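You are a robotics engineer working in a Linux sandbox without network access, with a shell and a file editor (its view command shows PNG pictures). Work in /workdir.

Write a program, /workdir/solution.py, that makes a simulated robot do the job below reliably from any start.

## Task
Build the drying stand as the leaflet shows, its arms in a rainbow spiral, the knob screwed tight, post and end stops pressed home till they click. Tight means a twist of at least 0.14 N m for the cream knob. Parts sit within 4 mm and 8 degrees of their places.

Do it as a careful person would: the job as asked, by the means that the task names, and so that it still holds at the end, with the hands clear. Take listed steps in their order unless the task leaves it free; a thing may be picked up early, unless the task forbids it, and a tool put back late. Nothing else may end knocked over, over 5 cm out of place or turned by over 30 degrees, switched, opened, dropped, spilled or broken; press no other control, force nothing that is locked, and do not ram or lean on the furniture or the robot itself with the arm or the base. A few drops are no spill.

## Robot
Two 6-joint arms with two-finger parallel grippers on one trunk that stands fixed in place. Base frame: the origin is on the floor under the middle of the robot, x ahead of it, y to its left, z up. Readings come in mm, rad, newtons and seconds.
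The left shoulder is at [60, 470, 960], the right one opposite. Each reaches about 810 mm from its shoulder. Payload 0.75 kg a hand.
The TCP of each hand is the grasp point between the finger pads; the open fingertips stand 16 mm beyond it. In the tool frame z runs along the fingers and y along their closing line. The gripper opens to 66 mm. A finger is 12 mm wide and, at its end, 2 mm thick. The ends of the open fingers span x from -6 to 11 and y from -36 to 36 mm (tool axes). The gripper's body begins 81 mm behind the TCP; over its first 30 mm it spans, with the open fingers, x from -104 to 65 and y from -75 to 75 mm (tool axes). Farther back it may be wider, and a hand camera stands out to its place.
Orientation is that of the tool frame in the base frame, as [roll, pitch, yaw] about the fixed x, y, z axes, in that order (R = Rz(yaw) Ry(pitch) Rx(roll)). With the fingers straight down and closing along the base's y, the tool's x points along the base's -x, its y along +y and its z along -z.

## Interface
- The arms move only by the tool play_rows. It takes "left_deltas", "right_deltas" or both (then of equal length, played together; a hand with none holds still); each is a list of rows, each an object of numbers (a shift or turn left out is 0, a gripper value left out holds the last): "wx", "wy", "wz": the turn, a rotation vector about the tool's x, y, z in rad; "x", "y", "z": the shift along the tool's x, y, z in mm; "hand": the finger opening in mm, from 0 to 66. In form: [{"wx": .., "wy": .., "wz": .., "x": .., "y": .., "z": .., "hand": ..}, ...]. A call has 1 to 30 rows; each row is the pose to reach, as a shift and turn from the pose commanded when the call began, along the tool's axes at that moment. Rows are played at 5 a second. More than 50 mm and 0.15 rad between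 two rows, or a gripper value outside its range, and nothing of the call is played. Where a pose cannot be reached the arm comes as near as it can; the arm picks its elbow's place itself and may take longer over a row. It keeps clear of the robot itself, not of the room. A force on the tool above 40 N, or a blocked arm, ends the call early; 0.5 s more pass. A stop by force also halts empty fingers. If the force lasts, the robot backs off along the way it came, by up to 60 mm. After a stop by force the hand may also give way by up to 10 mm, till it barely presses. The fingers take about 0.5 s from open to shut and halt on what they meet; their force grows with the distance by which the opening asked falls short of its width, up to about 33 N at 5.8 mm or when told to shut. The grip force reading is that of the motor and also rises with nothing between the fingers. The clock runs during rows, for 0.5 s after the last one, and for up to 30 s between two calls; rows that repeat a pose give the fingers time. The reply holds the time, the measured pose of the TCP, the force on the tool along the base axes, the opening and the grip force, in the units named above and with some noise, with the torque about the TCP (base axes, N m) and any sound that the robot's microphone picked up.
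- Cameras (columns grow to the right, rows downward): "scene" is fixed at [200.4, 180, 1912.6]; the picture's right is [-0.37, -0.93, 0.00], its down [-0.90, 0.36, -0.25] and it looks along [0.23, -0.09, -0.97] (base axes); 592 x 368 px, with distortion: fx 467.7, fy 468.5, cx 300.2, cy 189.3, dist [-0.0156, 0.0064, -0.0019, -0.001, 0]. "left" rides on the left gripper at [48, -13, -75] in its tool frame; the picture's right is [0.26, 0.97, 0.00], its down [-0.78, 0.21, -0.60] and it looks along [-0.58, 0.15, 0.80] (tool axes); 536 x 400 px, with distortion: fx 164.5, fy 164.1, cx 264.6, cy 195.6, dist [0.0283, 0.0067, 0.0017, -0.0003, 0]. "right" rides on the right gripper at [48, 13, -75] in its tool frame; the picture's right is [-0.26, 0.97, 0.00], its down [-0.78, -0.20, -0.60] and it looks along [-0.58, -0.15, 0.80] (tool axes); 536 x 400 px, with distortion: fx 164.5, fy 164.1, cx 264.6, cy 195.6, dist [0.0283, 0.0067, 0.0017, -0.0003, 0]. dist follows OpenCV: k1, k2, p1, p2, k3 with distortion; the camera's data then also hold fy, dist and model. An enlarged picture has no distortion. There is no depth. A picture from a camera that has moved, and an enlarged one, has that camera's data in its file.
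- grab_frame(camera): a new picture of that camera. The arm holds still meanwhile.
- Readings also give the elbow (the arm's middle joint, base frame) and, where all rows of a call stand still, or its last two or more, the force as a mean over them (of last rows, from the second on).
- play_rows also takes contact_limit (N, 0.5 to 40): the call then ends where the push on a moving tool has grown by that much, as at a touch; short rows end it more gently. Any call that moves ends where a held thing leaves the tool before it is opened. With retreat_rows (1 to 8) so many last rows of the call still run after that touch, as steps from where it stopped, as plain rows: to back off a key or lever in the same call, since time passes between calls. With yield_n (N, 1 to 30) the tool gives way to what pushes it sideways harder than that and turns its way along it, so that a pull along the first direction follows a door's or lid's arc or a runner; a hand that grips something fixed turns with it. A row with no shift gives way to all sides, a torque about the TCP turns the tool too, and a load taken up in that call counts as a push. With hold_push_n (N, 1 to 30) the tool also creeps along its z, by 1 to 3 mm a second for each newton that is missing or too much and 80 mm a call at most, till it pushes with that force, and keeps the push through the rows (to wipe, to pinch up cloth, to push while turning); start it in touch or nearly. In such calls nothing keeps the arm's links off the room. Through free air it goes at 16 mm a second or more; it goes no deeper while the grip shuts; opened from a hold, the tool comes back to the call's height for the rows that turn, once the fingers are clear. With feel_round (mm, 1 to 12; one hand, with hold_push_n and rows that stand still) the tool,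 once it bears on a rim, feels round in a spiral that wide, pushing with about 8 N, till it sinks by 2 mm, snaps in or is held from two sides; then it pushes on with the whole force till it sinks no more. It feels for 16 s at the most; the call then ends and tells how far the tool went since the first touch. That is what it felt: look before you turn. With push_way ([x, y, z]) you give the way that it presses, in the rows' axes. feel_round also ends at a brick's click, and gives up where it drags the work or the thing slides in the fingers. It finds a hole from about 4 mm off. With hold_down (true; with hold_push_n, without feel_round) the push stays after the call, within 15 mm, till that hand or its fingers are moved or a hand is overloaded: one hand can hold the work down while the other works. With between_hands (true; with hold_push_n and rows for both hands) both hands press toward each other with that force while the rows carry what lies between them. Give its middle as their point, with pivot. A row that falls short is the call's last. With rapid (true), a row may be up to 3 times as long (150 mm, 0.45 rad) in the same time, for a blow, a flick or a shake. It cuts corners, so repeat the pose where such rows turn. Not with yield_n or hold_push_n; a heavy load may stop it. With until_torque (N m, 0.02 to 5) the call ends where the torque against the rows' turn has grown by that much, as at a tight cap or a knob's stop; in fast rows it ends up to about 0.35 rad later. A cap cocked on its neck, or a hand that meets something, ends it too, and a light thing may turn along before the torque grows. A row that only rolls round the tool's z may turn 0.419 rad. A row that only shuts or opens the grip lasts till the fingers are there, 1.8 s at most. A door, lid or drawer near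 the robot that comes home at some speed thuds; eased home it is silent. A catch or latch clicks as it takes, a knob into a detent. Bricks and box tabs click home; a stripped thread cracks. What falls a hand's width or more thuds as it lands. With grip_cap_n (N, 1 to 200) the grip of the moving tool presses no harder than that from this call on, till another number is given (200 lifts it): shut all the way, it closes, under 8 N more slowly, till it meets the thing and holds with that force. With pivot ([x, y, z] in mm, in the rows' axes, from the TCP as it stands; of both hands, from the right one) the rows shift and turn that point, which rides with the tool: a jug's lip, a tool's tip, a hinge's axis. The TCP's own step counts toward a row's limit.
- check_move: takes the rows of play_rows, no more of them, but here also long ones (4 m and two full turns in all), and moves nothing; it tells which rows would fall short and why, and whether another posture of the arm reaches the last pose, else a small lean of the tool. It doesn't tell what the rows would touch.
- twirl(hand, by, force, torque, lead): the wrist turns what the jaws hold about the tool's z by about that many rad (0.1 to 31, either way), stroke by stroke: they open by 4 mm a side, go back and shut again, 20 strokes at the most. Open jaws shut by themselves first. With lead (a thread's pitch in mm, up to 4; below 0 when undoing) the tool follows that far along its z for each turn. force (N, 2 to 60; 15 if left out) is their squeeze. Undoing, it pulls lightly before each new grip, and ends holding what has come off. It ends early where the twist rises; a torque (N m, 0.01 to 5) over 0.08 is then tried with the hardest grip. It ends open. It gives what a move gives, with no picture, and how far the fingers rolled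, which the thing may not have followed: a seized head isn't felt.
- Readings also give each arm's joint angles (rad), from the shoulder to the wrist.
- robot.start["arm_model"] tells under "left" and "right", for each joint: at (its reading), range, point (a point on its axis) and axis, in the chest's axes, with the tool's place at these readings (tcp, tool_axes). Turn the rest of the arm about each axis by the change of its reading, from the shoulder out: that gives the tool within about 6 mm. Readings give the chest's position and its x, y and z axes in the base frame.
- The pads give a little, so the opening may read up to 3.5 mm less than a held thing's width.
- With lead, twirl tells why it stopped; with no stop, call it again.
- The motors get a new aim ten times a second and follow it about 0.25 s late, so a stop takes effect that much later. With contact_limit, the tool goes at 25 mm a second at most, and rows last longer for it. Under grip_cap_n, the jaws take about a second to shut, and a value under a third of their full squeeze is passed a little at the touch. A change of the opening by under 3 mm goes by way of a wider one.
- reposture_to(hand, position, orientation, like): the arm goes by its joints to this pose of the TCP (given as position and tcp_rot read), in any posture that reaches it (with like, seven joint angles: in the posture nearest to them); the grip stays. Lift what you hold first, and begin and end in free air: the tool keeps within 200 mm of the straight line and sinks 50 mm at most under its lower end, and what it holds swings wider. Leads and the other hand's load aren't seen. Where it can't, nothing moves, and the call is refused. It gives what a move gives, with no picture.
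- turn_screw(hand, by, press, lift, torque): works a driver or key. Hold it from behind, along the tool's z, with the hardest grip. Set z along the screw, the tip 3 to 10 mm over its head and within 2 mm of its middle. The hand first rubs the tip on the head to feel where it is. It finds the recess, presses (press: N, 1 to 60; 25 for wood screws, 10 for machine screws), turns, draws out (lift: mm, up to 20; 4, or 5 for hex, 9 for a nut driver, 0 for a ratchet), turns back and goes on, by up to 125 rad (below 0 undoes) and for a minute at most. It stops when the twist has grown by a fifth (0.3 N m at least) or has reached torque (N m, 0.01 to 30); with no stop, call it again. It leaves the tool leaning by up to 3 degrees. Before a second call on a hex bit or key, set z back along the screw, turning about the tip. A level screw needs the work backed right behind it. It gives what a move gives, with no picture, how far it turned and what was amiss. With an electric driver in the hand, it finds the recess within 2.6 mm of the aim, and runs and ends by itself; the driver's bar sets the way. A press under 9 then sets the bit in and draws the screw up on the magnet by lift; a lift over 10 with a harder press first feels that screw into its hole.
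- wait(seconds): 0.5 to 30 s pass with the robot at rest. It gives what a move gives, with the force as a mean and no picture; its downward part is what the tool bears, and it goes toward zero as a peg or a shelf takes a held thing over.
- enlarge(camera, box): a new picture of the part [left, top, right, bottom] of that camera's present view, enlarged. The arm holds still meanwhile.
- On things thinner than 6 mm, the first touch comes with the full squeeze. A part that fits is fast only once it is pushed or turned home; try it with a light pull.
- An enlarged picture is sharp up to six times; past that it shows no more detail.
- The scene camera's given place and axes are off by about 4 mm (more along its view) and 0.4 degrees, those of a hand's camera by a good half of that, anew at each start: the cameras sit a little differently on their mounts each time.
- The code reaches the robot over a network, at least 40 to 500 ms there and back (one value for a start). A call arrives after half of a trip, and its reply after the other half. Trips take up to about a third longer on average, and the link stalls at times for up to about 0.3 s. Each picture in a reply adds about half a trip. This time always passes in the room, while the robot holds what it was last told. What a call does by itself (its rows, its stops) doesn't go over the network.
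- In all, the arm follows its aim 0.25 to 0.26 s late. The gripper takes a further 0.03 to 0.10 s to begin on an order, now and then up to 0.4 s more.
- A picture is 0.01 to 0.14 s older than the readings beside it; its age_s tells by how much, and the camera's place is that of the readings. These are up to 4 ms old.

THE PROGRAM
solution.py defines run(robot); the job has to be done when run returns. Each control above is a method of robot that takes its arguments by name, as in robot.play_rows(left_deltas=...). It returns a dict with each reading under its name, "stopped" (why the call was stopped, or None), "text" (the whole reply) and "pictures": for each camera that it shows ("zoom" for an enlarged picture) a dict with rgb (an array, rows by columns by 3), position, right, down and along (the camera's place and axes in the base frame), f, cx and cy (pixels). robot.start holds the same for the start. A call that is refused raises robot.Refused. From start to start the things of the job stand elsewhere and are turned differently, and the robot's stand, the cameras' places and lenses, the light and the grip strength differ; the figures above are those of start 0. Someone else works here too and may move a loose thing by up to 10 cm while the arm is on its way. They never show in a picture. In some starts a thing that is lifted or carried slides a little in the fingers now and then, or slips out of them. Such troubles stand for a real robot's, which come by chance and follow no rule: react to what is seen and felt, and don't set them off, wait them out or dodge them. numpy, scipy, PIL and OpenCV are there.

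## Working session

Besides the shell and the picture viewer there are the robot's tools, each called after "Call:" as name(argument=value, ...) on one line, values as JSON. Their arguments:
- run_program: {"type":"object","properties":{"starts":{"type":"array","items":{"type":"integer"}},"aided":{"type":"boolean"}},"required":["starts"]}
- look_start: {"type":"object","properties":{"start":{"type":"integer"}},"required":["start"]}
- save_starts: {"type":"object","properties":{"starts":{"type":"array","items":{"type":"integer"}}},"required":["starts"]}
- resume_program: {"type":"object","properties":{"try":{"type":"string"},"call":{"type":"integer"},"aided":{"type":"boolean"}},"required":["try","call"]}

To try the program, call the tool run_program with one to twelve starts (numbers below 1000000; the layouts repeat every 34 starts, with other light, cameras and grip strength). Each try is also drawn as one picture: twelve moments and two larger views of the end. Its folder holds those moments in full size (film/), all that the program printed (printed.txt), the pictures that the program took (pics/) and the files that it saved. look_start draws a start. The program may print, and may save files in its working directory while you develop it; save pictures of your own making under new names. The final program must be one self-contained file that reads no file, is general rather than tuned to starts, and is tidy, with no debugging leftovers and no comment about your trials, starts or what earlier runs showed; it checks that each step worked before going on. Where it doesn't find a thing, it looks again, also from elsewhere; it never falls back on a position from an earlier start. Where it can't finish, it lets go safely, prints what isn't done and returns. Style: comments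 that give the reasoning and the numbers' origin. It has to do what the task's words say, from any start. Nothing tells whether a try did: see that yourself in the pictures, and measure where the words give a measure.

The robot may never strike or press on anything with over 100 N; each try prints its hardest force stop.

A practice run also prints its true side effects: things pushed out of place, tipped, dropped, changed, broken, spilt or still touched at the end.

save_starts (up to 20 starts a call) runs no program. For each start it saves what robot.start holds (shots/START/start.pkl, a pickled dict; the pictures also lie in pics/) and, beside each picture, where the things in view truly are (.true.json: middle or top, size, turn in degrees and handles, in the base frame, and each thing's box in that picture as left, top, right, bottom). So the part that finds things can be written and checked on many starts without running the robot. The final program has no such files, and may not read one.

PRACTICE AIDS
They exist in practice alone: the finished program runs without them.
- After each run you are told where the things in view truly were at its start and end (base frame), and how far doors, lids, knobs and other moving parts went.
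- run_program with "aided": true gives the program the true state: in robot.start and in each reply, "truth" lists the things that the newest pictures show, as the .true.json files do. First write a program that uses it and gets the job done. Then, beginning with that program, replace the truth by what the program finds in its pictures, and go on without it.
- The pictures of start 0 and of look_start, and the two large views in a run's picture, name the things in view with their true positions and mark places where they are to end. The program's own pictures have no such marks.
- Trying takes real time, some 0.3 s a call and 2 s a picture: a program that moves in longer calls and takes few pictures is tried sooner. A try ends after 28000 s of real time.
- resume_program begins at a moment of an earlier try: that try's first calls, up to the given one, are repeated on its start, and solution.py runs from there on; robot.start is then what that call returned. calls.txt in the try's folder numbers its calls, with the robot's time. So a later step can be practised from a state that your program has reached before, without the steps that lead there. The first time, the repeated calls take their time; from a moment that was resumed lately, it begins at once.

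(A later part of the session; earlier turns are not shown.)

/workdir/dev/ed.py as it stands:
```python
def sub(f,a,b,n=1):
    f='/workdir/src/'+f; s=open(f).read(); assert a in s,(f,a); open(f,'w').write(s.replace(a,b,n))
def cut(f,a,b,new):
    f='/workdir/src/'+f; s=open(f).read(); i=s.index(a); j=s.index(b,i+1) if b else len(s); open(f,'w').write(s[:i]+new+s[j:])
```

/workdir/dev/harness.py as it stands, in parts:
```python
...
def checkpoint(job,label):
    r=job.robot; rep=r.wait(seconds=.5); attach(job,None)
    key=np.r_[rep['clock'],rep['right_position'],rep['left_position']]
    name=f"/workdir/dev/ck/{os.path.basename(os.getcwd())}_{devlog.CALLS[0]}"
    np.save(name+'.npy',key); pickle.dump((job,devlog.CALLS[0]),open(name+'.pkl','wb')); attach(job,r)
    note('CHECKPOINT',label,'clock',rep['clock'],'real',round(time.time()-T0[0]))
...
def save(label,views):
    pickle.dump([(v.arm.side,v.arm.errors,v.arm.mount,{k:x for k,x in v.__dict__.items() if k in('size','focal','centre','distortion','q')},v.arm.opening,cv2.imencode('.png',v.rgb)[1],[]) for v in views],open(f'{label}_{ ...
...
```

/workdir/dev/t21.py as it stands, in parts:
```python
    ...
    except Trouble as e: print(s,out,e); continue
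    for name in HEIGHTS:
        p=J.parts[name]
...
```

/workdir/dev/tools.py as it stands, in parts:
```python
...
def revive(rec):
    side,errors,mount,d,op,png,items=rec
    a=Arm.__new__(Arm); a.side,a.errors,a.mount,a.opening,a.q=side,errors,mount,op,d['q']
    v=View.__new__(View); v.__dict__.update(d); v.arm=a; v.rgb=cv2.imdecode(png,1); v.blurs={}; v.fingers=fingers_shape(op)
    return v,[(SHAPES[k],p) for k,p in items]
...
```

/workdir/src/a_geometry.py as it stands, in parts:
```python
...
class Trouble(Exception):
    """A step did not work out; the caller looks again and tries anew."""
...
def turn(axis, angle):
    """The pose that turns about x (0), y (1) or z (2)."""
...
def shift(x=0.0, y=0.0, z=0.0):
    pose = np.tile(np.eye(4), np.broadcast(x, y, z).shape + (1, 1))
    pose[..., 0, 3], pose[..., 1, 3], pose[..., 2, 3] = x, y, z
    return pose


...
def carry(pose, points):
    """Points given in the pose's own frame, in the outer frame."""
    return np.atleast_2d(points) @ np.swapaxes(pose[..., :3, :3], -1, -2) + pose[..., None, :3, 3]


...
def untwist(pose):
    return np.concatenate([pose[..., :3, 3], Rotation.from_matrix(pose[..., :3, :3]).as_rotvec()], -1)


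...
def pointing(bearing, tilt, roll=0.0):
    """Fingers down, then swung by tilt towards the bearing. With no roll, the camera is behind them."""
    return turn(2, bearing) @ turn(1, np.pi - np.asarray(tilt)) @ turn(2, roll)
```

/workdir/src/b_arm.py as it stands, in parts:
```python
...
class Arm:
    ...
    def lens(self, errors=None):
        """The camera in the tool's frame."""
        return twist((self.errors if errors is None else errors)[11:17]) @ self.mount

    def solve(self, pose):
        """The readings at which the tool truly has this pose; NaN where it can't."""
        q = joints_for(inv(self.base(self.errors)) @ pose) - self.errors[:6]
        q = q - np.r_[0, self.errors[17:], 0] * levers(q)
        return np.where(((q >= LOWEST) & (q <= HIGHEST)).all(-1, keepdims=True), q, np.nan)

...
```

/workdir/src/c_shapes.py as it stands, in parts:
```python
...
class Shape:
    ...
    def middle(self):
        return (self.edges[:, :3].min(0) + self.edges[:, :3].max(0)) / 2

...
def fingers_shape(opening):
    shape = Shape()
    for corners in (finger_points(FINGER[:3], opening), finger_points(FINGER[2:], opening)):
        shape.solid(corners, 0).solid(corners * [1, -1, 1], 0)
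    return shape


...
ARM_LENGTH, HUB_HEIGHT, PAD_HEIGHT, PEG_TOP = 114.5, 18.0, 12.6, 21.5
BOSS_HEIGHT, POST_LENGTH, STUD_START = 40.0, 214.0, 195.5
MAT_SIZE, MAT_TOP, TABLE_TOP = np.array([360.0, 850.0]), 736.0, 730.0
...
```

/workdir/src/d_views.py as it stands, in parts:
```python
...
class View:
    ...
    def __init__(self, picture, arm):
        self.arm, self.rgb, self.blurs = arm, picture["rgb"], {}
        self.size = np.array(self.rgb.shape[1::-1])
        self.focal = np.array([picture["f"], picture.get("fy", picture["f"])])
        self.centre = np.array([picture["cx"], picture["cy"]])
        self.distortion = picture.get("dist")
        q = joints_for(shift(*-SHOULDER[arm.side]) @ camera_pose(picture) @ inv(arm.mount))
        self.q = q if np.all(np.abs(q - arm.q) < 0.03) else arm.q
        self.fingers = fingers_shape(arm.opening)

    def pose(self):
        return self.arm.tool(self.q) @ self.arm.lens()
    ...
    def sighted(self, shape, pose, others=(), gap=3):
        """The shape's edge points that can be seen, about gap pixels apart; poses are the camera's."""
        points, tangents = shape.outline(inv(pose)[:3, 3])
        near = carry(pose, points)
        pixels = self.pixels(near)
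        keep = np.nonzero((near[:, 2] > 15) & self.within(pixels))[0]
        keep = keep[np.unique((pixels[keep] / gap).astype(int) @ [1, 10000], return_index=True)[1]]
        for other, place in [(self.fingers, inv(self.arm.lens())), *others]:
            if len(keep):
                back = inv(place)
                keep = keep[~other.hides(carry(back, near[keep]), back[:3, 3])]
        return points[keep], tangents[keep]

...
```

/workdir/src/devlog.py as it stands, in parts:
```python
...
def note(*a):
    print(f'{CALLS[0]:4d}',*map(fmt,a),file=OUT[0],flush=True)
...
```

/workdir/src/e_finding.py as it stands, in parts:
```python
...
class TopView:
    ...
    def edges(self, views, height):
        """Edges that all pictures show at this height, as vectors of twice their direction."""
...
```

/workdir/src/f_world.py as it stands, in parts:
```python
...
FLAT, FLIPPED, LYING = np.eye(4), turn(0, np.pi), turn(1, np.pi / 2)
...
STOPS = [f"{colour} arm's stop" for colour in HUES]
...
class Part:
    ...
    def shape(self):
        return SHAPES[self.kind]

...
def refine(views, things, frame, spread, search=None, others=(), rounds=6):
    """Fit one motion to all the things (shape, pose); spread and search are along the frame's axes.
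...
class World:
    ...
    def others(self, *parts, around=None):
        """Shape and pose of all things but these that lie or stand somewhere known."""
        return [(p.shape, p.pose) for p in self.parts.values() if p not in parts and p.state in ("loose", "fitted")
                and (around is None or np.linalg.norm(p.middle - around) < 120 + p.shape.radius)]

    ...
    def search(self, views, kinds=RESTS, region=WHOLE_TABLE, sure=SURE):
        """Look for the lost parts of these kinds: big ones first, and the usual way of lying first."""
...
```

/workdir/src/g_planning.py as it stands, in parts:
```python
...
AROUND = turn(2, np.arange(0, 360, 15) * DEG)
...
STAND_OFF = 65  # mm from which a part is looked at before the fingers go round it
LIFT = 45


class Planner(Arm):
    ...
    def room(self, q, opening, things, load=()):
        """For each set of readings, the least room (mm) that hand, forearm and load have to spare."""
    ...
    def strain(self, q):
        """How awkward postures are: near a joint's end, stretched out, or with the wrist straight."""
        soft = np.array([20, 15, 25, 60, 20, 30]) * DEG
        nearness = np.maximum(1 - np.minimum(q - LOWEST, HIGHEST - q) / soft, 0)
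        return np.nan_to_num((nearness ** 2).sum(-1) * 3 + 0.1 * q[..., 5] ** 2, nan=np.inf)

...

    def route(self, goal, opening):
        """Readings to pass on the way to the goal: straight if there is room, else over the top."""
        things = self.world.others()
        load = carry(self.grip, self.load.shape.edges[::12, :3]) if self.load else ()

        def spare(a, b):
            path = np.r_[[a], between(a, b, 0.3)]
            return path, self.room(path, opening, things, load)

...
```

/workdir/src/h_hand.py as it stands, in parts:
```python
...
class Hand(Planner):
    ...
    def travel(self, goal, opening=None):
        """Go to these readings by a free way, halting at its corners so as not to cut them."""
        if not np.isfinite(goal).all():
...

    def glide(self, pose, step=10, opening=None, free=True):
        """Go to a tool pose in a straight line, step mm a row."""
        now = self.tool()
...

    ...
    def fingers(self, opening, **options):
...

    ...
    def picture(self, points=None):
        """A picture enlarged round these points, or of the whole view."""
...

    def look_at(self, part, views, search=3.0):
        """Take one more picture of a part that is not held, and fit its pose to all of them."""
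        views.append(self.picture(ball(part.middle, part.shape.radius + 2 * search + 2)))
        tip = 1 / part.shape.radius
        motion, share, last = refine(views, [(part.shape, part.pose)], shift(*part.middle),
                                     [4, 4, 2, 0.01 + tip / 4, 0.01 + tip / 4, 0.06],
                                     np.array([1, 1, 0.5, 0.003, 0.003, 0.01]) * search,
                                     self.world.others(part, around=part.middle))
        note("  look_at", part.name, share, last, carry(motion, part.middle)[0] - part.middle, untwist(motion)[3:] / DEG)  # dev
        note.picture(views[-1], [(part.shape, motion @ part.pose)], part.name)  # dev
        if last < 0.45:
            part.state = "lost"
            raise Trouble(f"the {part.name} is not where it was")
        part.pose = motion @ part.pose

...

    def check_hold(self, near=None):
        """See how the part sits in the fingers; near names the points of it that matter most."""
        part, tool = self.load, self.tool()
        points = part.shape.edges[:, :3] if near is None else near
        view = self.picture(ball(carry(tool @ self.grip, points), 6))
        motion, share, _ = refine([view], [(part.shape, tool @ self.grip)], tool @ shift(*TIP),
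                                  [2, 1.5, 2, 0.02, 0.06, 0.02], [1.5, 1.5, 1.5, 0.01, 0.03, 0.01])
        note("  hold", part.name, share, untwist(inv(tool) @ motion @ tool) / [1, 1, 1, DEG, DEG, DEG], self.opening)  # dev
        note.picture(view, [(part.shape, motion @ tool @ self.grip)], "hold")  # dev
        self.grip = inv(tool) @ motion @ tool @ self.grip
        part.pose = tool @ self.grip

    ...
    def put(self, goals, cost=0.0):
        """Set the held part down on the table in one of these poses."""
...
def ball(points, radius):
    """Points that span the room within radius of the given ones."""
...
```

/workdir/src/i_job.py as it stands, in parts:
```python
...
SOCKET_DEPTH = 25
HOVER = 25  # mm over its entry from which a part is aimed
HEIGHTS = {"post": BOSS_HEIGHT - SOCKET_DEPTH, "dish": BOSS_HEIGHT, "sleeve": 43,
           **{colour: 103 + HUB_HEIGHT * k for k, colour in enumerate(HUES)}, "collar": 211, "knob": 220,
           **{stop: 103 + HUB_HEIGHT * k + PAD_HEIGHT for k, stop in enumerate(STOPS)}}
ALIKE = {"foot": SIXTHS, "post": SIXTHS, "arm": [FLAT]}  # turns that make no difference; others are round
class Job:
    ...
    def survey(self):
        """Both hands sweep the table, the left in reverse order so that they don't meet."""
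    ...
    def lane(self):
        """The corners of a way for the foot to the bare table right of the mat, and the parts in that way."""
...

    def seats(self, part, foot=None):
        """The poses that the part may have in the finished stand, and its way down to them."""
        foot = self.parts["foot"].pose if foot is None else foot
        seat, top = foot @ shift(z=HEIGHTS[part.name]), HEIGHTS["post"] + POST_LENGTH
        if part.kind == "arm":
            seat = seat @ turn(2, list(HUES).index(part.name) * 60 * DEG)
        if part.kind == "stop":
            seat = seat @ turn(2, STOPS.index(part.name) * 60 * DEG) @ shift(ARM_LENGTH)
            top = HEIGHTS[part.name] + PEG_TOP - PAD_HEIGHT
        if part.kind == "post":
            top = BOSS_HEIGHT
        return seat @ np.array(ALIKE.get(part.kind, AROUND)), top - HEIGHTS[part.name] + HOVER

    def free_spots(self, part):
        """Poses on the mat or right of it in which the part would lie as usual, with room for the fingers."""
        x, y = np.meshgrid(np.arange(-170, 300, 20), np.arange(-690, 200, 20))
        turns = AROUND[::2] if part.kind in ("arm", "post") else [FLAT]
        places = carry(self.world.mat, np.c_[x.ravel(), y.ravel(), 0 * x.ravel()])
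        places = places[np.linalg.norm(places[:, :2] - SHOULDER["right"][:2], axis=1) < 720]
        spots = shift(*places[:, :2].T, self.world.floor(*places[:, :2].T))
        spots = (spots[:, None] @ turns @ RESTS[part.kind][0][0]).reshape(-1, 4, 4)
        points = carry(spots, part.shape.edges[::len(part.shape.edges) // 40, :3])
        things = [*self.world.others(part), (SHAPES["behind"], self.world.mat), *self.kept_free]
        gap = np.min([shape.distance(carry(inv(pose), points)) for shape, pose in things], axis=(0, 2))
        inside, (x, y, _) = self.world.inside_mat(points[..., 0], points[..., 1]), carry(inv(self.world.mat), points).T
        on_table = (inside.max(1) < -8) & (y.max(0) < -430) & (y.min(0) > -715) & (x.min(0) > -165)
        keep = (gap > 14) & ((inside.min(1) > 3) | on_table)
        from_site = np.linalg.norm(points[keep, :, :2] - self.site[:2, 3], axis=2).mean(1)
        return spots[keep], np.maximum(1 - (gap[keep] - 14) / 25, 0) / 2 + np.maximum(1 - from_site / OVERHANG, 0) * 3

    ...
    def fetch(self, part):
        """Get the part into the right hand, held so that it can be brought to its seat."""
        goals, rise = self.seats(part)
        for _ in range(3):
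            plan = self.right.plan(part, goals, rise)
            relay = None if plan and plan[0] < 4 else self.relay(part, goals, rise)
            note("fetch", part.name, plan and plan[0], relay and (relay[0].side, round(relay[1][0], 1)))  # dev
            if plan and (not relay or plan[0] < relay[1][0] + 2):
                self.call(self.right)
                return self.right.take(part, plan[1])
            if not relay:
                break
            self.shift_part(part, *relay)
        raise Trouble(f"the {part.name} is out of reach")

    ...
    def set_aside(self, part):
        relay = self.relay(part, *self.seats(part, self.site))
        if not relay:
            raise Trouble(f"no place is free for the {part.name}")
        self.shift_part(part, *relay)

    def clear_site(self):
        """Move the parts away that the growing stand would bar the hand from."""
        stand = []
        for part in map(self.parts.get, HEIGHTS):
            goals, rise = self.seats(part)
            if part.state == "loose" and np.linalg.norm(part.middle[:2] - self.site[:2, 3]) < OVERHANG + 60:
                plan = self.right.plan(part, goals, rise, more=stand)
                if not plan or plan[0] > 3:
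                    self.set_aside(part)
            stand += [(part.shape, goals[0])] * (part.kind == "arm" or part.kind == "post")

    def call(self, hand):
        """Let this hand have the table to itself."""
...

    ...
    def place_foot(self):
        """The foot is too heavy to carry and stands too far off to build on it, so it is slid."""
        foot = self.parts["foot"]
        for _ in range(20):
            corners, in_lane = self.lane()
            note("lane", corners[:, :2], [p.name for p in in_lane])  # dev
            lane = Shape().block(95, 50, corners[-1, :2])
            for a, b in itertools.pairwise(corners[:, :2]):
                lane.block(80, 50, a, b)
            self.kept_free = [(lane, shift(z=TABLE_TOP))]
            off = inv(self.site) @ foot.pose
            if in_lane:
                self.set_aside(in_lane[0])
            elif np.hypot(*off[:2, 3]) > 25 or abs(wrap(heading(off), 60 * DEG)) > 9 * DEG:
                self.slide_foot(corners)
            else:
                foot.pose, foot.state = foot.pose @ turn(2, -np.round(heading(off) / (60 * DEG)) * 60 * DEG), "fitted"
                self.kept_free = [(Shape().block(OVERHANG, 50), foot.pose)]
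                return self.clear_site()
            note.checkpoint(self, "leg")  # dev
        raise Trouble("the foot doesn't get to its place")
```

```bash
cd /workdir/dev; python3 - <<'E'
from ed import *
sub('d_views.py','''        self.fingers = fingers_shape(arm.opening)
''','''        self.fingers = fingers_shape(arm.opening)
        self.screens = [(self.fingers, np.eye(4))]  # what rides on the tool and hides things
''')
sub('d_views.py','''[(self.fingers, inv(self.arm.lens())), *others]''','''[*((s, inv(self.arm.lens()) @ p) for s, p in self.screens), *others]''')
sub('g_planning.py','''    def route(''','''    def vantage(self, point, distance, earlier=()):
        """Readings at which the camera sees the point past the fingers, unlike at the earlier ones."""
        turns = pointing(np.arange(0, 360, 20)[:, None] * DEG, np.arange(-30, 46, 15) * DEG).reshape(-1, 4, 4)
        q = self.solve(shift(*point) @ turns @ shift(*-self.mount[:3, 3] - distance * SIGHT))
        sights = turns[:, :3, :3] @ SIGHT
        costs = self.strain(q) + 0.3 * np.abs(q - self.q).sum(1) + 4 * (1 + sights[:, 2])
        for tool in map(self.tool, earlier):
            costs += 4 * np.exp(-np.sum((sights - tool[:3, :3] @ SIGHT) ** 2, 1) / 0.15) + turns[:, :3, 0] @ tool[:3, 0]
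        for k in np.argsort(costs):
            if np.isfinite(costs[k]) and self.room(q[k], self.opening, self.world.others())[0] > 15:
                return q[k]
        raise Trouble("the place can't be looked at")

    def route(''')
sub('g_planning.py','LIFT = 45\n','LIFT = 45\nSIGHT = np.array([-0.17, 0, 0.985])  # from the camera, well clear of the fingertips\n')
sub('h_hand.py','''    def look_at(''','''    def look_round(self, place, distance, count=3):
        """Pictures of a place's surroundings from several sides."""
        views, stations = [], []
        for _ in range(count):
            stations.append(self.vantage(place, distance, stations))
            self.travel(stations[-1], None if self.load else 0)
            views += [self.picture(), self.picture(ball(place, 0.5 * distance))]
        return views

    def look_at(''')
sub('h_hand.py','''    def check_hold(self, near=None):
        """See how the part sits in the fingers; near names the points of it that matter most."""
        part, tool = self.load, self.tool()
        points = part.shape.edges[:, :3] if near is None else near
        view = self.picture(ball(carry(tool @ self.grip, points), 6))
''','''    def check_hold(self, view=None):
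        """See how the part sits in the fingers."""
        part, tool = self.load, self.tool()
        view = view or self.picture(ball(carry(tool @ self.grip, part.shape.edges[::9, :3]), 6))
''')
sub('h_hand.py','''[1.5, 1.5, 1.5, 0.01, 0.03, 0.01])''','''[1.5, 1.5, 1.5, 0.01, 0.03, 0.01],
                                  self.world.others(around=tool[:3, 3]))''')
cut('i_job.py','    def seats(','    def free_spots(','''    def base_of(self, part):
        """The part that this one is put on."""
        if part.kind == "stop":
            return self.parts[list(HUES)[STOPS.index(part.name)]]
        return self.parts["foot" if part.kind == "post" else "post"]

    def seats(self, part):
        """The poses that the part may have in the stand, and the height from which it is aimed."""
        base = self.base_of(part)
        foot = base.pose @ inv(PLACES[base.name]) if base.state == "fitted" else self.site
        entry = (foot @ PLACES[base.name] @ SPIKES[base.kind])[2, 3]
        seat = foot @ PLACES[part.name]
        return seat @ np.array(ALIKE.get(part.kind, AROUND)), entry - seat[2, 3] + HOVER

''')
sub('i_job.py','self.seats(part, self.site)','self.seats(part)')
cut('i_job.py','HEIGHTS = {','ALIKE =','''ARM_PLACES = [shift(z=103 + HUB_HEIGHT * k) @ turn(2, 60 * DEG * k) for k in range(6)]
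PLACES = {"foot": FLAT, "post": shift(z=BOSS_HEIGHT - SOCKET_DEPTH), "dish": shift(z=BOSS_HEIGHT), "sleeve": shift(z=43),
          **dict(zip(HUES, ARM_PLACES)), "collar": shift(z=211), "knob": shift(z=220),
          **{stop: arm @ shift(ARM_LENGTH, 0, PAD_HEIGHT) for stop, arm in zip(STOPS, ARM_PLACES)}}
# Where the next part first meets one that others are put on.
SPIKES = {"foot": shift(z=BOSS_HEIGHT), "post": shift(z=POST_LENGTH), "arm": shift(ARM_LENGTH, 0, PEG_TOP)}
''')
sub('i_job.py','map(self.parts.get, HEIGHTS)','map(self.parts.get, list(PLACES)[1:])')
sub('i_job.py','''        for _ in range(3):
            plan = self.right.plan(part, goals, rise)
''','''        if self.right.load is part and self.right.plan(part, goals, rise):
            return
        for _ in range(3):
            self.ready(part)
            plan = self.right.plan(part, goals, rise)
''')
sub('i_job.py','''            corners, in_lane = self.lane()
''','''            self.ready(*(p for p in self.parts.values() if p.pose is not None or p is foot))
            corners, in_lane = self.lane()
''')
open('/workdir/src/i_job.py','a').write('''
    def ready(self, *parts):
        """Empty both hands, and find these parts if they are lost."""
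        for hand in self.hands:
            if hand.load:
                hand.put(*self.spots_for(hand, hand.load))
        for part in parts:
            if part.state == "lost":
                self.look_for(part)

    def spots_for(self, hand, part):
        spots, costs = self.free_spots(part)
        first = np.argsort(costs + np.linalg.norm(spots[:, :2, 3] - hand.tool()[:2, 3], axis=1) / 200)[:150]
        turns = [FLAT] if part.kind in ("arm", "post") else AROUND[::2]
        return (spots[first, None] @ turns).reshape(-1, 4, 4), np.repeat(costs[first], len(turns))

    def look_for(self, part):
        """Look for a part round where it was last seen, and then all over the table."""
        if part.pose is not None:
            place = np.r_[part.middle[:2], MAT_TOP]
            hand = self.left if place[1] > 60 else self.right
            self.call(hand)
            views = []
            for distance in (220, 330):
                views += hand.look_round(place, distance)
                note.save("search", views)  # dev
                self.world.search(views, [part.kind], [place[:2] - distance, place[:2] + distance])
                if part.state != "lost":
                    return
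        raise Trouble(f"the {part.name} is nowhere to be seen")

    def persist(self, step, *arguments):
        for tries in range(6):
            try:
                return step(*arguments)
            except (Trouble, self.robot.Refused) as why:
                note("TROUBLE", why)  # dev
                last = why
        raise Trouble(last)

    def aim(self, part):
        """Bring the held part over its seat, close above the entry, looking at both. Returns the seat."""
        hand, base = self.right, self.base_of(part)
        goals, rise = self.seats(part)
        plan = hand.plan(part, goals, rise)
        if not plan:
            raise Trouble(f"the {part.name} can't be brought to its seat as it is held")
        on_base, entry, views = inv(base.pose) @ plan[2], rise - HOVER, []
        for height in (HOVER, 8):
            pose = base.pose @ on_base @ shift(z=entry + height) @ inv(hand.grip)
            hand.glide(pose) if views else hand.travel(hand.solve(pose))
            spike = base.pose @ SPIKES[base.kind]
            view = hand.picture(ball([spike[:3, 3], (hand.tool() @ hand.grip)[:3, 3]], 22))
            hand.check_hold(view)
            view.screens.append((part.shape, hand.grip))
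            views.append(view)
            motion, share, last = refine(views, [(base.shape, base.pose)], spike, [2, 2, 0.7, 0.005, 0.005, 0.04],
                                         [1.5, 1.5, 0.5, 0, 0, 0.02], self.world.others(base, around=spike[:3, 3]))
            note("  base", share, last, (motion @ spike - spike)[:3, 3], untwist(motion)[3:] / DEG)  # dev
            base.pose = motion @ base.pose
            note.picture(view, [(base.shape, base.pose)], "base")  # dev
        return base.pose @ on_base, entry

    def miss(self, pose):
        """How far the held part's origin is from this pose's."""
        return (self.right.tool() @ self.right.grip - pose)[:3, 3]
''')
sub('../dev/tools.py','v.fingers=fingers_shape(op)','v.fingers=fingers_shape(op); v.screens=[(v.fingers,np.eye(4))]')
sub('../dev/t21.py','for name in HEIGHTS','for name in list(PLACES)[1:]')
E
cat > script.py <<'E'
from harness import *
def script(job):
    P=job.parts; R=job.right
    if not hasattr(job,'site'): job.site,job.kept_free=None,[]
    if job.world.mat is None:
        job.survey(); note.checkpoint(job,'surveyed')
    if P['foot'].state!='fitted':
        job.persist(job.place_foot); note.checkpoint(job,'foot')
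    job.persist(job.fetch,P['post']); note.checkpoint(job,'post held')
    job.aim(P['post'])
E
```

```text
(no output)
```

Call:
resume_program(try="012_start0", call=67)

```text
start 0: the program ran to its end; ended at 320 s after 172 calls; force stops 0; side effects: none; picture: runs/016_start0/film.png
truly, at the start (base frame, mm): cream stand foot middle [545.0, 40.0, 756.0], turned -90.0 degrees; white drip dish middle [549.0, 419.0, 745.0], turned 91.0 degrees; white sleeve middle [566.0, 222.0, 766.0], turned -96.0 degrees; red stand arm middle [445.0, -230.0, 747.0], turned -90.0 degrees; orange stand arm middle [371.0, 400.0, 747.0], turned 90.0 degrees; yellow stand arm middle [510.0, -230.0, 747.0], turned -90.0 degrees; green stand arm middle [458.0, 178.0, 747.0], turned -179.0 degrees; blue stand arm middle [374.0, -164.0, 747.0], turned -86.0 degrees; purple stand arm middle [445.0, 310.0, 747.0], turned 90.0 degrees; steel collar middle [581.0, -85.0, 740.0], turned -52.0 degrees; steel post middle [380.0, 33.0, 755.0], turned 176.0 degrees; white end stop middle [585.0, -160.0, 746.0], turned -90.0 degrees; white end stop middle [585.0, -210.0, 746.0], turned -90.0 degrees; white end stop middle [585.0, -260.0, 746.0], turned -90.0 degrees; white end stop middle [645.0, -160.0, 746.0], turned -90.0 degrees; white end stop middle [645.0, -210.0, 746.0], turned -90.0 degrees
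truly, at the end (base frame, mm): cream stand foot middle [467.0, -510.0, 750.0], turned -106.0 degrees; white drip dish middle [549.0, 419.0, 745.0], turned 91.0 degrees; white sleeve middle [566.0, 222.0, 766.0], turned -96.0 degrees; red stand arm middle [413.0, -654.0, 741.0], turned 1.0 degrees; orange stand arm middle [371.0, 400.0, 747.0], turned 90.0 degrees; yellow stand arm middle [585.0, -608.0, 741.0], turned 61.0 degrees; green stand arm middle [458.0, 178.0, 747.0], turned -179.0 degrees; blue stand arm middle [374.0, -164.0, 747.0], turned -86.0 degrees; purple stand arm middle [445.0, 310.0, 747.0], turned 90.0 degrees; steel collar middle [581.0, -85.0, 740.0], turned -52.0 degrees; steel post middle [371.0, 32.0, 755.0], turned 170.0 degrees; white end stop middle [585.0, -160.0, 746.0], turned -90.0 degrees; white end stop middle [585.0, -210.0, 746.0], turned -90.0 degrees; white end stop middle [585.0, -260.0, 746.0], turned -90.0 degrees; white end stop middle [645.0, -160.0, 746.0], turned -90.0 degrees; white end stop middle [645.0, -210.0, 746.0], turned -90.0 degrees
EXC Trouble(Trouble('the fingers missed the foot'))
```

```bash
cd /workdir/dev; ./lg 016 0 9999 '  move'
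```

```text
  67 RESUMED /workdir/dev/ck/012_start0_67.npy 0.70
  67 lane [544.6 37.2 487.3 -6.4 466.5 -366.3 466.2 -511.3] ['red', 'yellow']
  69   look_at red 0.73 0.73 [-0.1 -0.3 0.7] [-0.2 -0.4 -0.0]
  71   look_at red 0.41 0.11 [-0.0 -0.0 -0.0] [0.1 0.0 -0.0]
  71 TROUBLE the red is not where it was
  80 lane [544.6 37.2 487.3 -6.4 466.5 -366.3 466.2 -511.3] ['red', 'yellow']
  83   look_at red 0.73 0.73 [0.3 -0.1 -0.0] [0.1 -0.6 -0.0]
  85   look_at red 0.75 0.77 [0.1 0.1 -0.3] [-0.0 -0.0 0.0]
  86    settle [-0.2 -0.1 -0.4]
  87   look_at red 0.71 0.70 [0.2 0.1 -0.0] [-0.1 0.3 0.1]
  88   closed 7.90
  90   hold red 0.82 [-0.2 -1.3 1.0 -0.5 1.0 0.3] 7.90
  92   hold red 0.89 [1.3 0.8 0.7 0.6 -0.1 0.5] 7.90
  97   look_at red 0.82 0.82 [1.0 0.4 -0.7] [-0.1 -0.3 0.5]
  98 CHECKPOINT leg clock 133.80 real 36
  98 lane [544.6 37.2 487.3 -6.4 466.5 -366.3 466.2 -511.3] ['yellow']
 100   look_at yellow 0.84 0.84 [-0.5 0.0 0.9] [-0.2 0.4 0.0]
 102   look_at yellow 0.83 0.83 [0.1 0.1 -0.2] [-0.2 0.2 -0.0]
 103    settle [1.8 -1.4 -0.8]
 104    settle [-0.4 -0.3 -1.7]
 105    settle [0.4 -1.3 0.1]
 106   look_at yellow 0.82 0.82 [0.0 0.1 0.1] [-0.1 0.0 -0.0]
 107   closed 7.90
 109   hold yellow 0.81 [0.2 1.5 -1.1 -0.1 -0.7 -0.3] 7.90
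 112   hold yellow 0.79 [-0.3 -1.9 2.2 2.3 -0.1 0.6] 7.90
 117   look_at yellow 0.78 0.78 [0.0 -0.8 0.4] [-1.0 -1.6 0.6]
 118 CHECKPOINT leg clock 165.40 real 57
 118 lane [544.6 37.2 487.3 -6.4 466.5 -366.3 466.2 -511.3] []
 118 slide left 0.94 [544.6 37.2 736.0] [487.3 -6.4 736.0]
 121   look_at foot 0.86 0.86 [-0.0 -0.2 -0.4] [-0.0 -0.1 3.6]
 123   look_at foot 0.79 0.74 [0.1 -0.1 0.1] [-0.0 -0.1 -0.8]
 124    settle [0.4 -0.0 -3.0]
 125   look_at foot 0.78 0.82 [0.1 -0.0 -0.1] [-0.0 -0.1 -0.5]
 126   closed 35.60
 126    drag [-57.1 -42.4 0.5] -2.29 [-4.7 3.9 4.6] 35.60
 127    drag [12.3 11.4 0.9] 1.76 [14.3 -4.9 -5.3] 35.60
 128    drag [-22.7 -23.3 0.5] -2.94 [-1.5 -7.8 -6.7] 35.60
 133   look_at foot 0.83 0.83 [0.5 0.7 -0.8] [-0.1 -0.3 2.5]
 134   socket [(np.float64(0.75), np.float64(24.3)), (np.float64(0.75), np.float64(24.3)), (np.float64(0.75), np.float64(24.3)), (np.float64(0.75), np.float64(24.3)), (np.float64(0.74), np.float64(24.
 135 CHECKPOINT leg clock 192.20 real 75
 135 lane [458.8 -28.8 477.1 -126.3 476.5 -366.3 466.2 -511.3] []
 135 slide right 0.03 [458.8 -28.8 735.2] [477.1 -126.3 736.0]
 138   look_at foot 0.84 0.84 [-0.1 0.3 0.5] [0.1 0.1 0.1]
 140   look_at foot 0.81 0.79 [0.1 -0.1 -0.1] [-0.0 -0.0 0.0]
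 141    settle [-0.1 -0.9 -0.1]
 142   look_at foot 0.78 0.73 [0.0 -0.1 0.0] [-0.0 -0.0 0.4]
 143   closed 34.60
 143    drag [17.8 -97.2 0.5] -0.59 [-2.2 -3.3 3.8] 34.60
 144    drag [-4.7 3.9 0.3] 0.42 [3.6 12.9 -3.7] 31.30
 148   look_at foot 0.79 0.79 [2.5 2.7 -0.1] [0.0 -0.2 -8.8]
 149   socket [(np.float64(0.92), np.float64(11.2)), (np.float64(0.92), np.float64(11.2)), (np.float64(0.92), np.float64(11.2)), (np.float64(0.92), np.float64(11.3)), (np.float64(0.83), np.float64(16.
 150 CHECKPOINT leg clock 217.20 real 92
 150 lane [484.2 -127.2 484.2 -127.2 466.5 -366.3 466.2 -511.3] []
 150 slide right 0.03 [484.2 -127.2 735.9] [466.5 -366.3 736.0]
 152   look_at foot 0.86 0.86 [-0.2 0.2 -0.1] [-0.0 0.1 -0.0]
 154   look_at foot 0.82 0.78 [-0.0 -0.0 0.0] [0.0 -0.0 0.0]
 155    settle [-2.8 -2.4 -4.4]
 156    settle [-1.3 -1.0 0.5]
 157   look_at foot 0.81 0.79 [-0.0 0.0 -0.0] [0.0 -0.0 0.0]
 158   closed 33.80
 158    drag [-17.6 -238.9 0.3] -0.01 [-2.0 -2.3 1.4] 33.80
 159    drag [-4.0 9.5 0.6] 1.22 [6.0 9.4 -5.2] 31.00
 160    drag [-0.0 0.0 -0.0] 0.14 [9.1 -6.6 -7.5] 31.00
 164   look_at foot 0.84 0.84 [3.2 1.5 -0.8] [0.1 -0.1 -12.9]
 165   socket [(np.float64(0.85), np.float64(-3.6)), (np.float64(0.85), np.float64(-3.5)), (np.float64(0.85), np.float64(-3.5)), (np.float64(0.85), np.float64(-3.5)), (np.float64(0.85), np.float64(-3.
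 166 CHECKPOINT leg clock 237.80 real 112
 166 lane [469.9 -364.9 469.9 -364.9 469.9 -364.9 466.2 -511.3] []
 166 slide right 0.23 [469.9 -364.9 735.2] [466.2 -511.3 730.0]
 168   look_at foot 0.78 0.78 [-0.2 0.3 0.6] [-0.0 0.0 -0.1]
 170   look_at foot 0.75 0.76 [0.1 -0.1 0.1] [0.0 0.0 0.1]
 171    settle [2.8 0.1 0.8]
 172   look_at foot 0.79 0.87 [0.1 -0.1 -0.3] [-0.0 -0.1 -0.0]
 173   closed 33.80
 173    drag [-3.7 -146.8 -5.5] 27.80 [-3.1 -0.2 5.7] 33.80
 174    drag [0.6 6.6 -1.5] 1.05 [-5.1 8.7 -0.6] 30.20
 178   look_at foot 0.85 0.85 [5.6 3.6 -1.1] [0.1 0.0 -14.8]
 179   socket [(np.float64(0.85), np.float64(4.9)), (np.float64(0.85), np.float64(5.0)), (np.float64(0.85), np.float64(5.0)), (np.float64(0.85), np.float64(5.0)), (np.float64(0.86), np.float64(5.0))]
 180 CHECKPOINT leg clock 255.20 real 124
 180 lane [471.0 -514.1 471.0 -514.1 471.0 -514.1 466.2 -511.3] []
 180 slide right 0.11 [471.0 -514.1 728.9] [466.2 -511.3 730.0]
 182   look_at foot 0.91 0.91 [-0.2 -0.4 0.4] [0.1 0.0 0.2]
 184   look_at foot 0.88 0.86 [0.0 0.1 -0.1] [0.0 0.0 -0.1]
 185    settle [-1.3 -0.0 -0.9]
 186   look_at foot 0.86 0.85 [0.1 -0.0 -0.0] [0.0 -0.0 -0.0]
 187   closed 33.80
 187    drag [-4.8 2.6 0.8] 19.05 [-3.7 1.8 2.7] 33.80
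 188    drag [4.5 0.7 0.4] 1.07 [3.1 -1.0 -4.0] 34.60
 192   look_at foot 0.89 0.89 [3.6 -0.5 -1.0] [0.1 0.0 -6.9]
 193   socket [(np.float64(0.78), np.float64(14.1)), (np.float64(0.78), np.float64(14.2)), (np.float64(0.78), np.float64(14.3)), (np.float64(0.78), np.float64(14.2)), (np.float64(0.78), np.float64(14.
 194 CHECKPOINT leg clock 270.70 real 135
 194 lane [465.3 -512.5 465.3 -512.5 465.3 -512.5 466.2 -511.3] []
 194 slide right 0.05 [465.3 -512.5 729.0] [466.2 -511.3 730.0]
 196   look_at foot 0.92 0.92 [-0.2 0.1 0.0] [0.1 -0.0 -0.0]
 198   look_at foot 0.82 0.74 [0.1 0.0 0.1] [0.0 -0.0 0.1]
 199    settle [1.0 -0.6 0.9]
 200   look_at foot 0.82 0.86 [0.1 -0.0 -0.1] [-0.0 -0.0 -0.1]
 201   closed 31.00
 203 TROUBLE the fingers missed the foot
 203 lane [465.3 -512.4 465.3 -512.4 465.3 -512.4 466.2 -511.3] []
 203 slide right 0.06 [465.3 -512.4 729.0] [466.2 -511.3 730.0]
 205   look_at foot 0.91 0.91 [0.1 0.0 -0.2] [-0.0 0.0 -0.3]
 207   look_at foot 0.87 0.85 [-0.0 -0.0 0.2] [-0.0 -0.0 0.1]
 208    settle [-1.0 -0.3 -1.4]
 209   look_at foot 0.87 0.86 [0.0 -0.0 -0.0] [0.0 -0.0 0.1]
 210   closed 31.00
 212 TROUBLE the fingers missed the foot
 212 lane [465.4 -512.4 465.4 -512.4 465.4 -512.4 466.2 -511.3] []
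 212 slide right 0.06 [465.4 -512.4 729.0] [466.2 -511.3 730.0]
 214   look_at foot 0.91 0.91 [-0.0 0.0 0.2] [-0.0 0.0 0.1]
 216   look_at foot 0.85 0.82 [-0.1 0.1 -0.1] [0.0 0.0 -0.2]
 217    settle [-0.5 -1.4 -1.5]
 218   look_at foot 0.85 0.87 [0.1 -0.0 -0.0] [-0.0 -0.0 -0.1]
 219   closed 31.00
 221 TROUBLE the fingers missed the foot
 221 lane [465.4 -512.3 465.4 -512.3 465.4 -512.3 466.2 -511.3] []
 221 slide right 0.06 [465.4 -512.3 729.1] [466.2 -511.3 730.0]
 223   look_at foot 0.92 0.92 [0.2 0.3 0.1] [-0.0 0.0 0.0]
 225   look_at foot 0.89 0.86 [0.0 0.0 -0.0] [-0.0 -0.0 0.2]
 226    settle [0.1 -1.3 -0.0]
 227   look_at foot 0.88 0.85 [0.0 -0.0 -0.1] [0.0 -0.0 -0.0]
 228   closed 31.00
 230 TROUBLE the fingers missed the foot
 230 lane [465.7 -512.0 465.7 -512.0 465.7 -512.0 466.2 -511.3] []
 230 slide right 0.05 [465.7 -512.0 729.1] [466.2 -511.3 730.0]
 232   look_at foot 0.91 0.91 [-0.1 0.1 0.2] [-0.0 0.0 -0.3]
 234   look_at foot 0.88 0.86 [-0.0 -0.0 -0.1] [0.0 0.0 0.2]
 235    settle [-0.3 -0.1 -2.0]
 236   look_at foot 0.86 0.83 [0.0 -0.0 -0.0] [0.0 -0.0 0.1]
 237   closed 31.00
 239 TROUBLE the fingers missed the foot
 239 Traceback (most recent call last):
  File "/workdir/dev/harness.py", line 49, in run
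    import script; script.script(job)
  File "/workdir/dev/script.py", line 8, in script
    job.persist(job.place_foot); note.checkpoint(job,'foot')
  File "/workdir/src/i_job.py", line 268, in persist
    raise Trouble(last)
a_geometry.Trouble: the fingers missed the foot
 239 END real 167 clock 320.00
```

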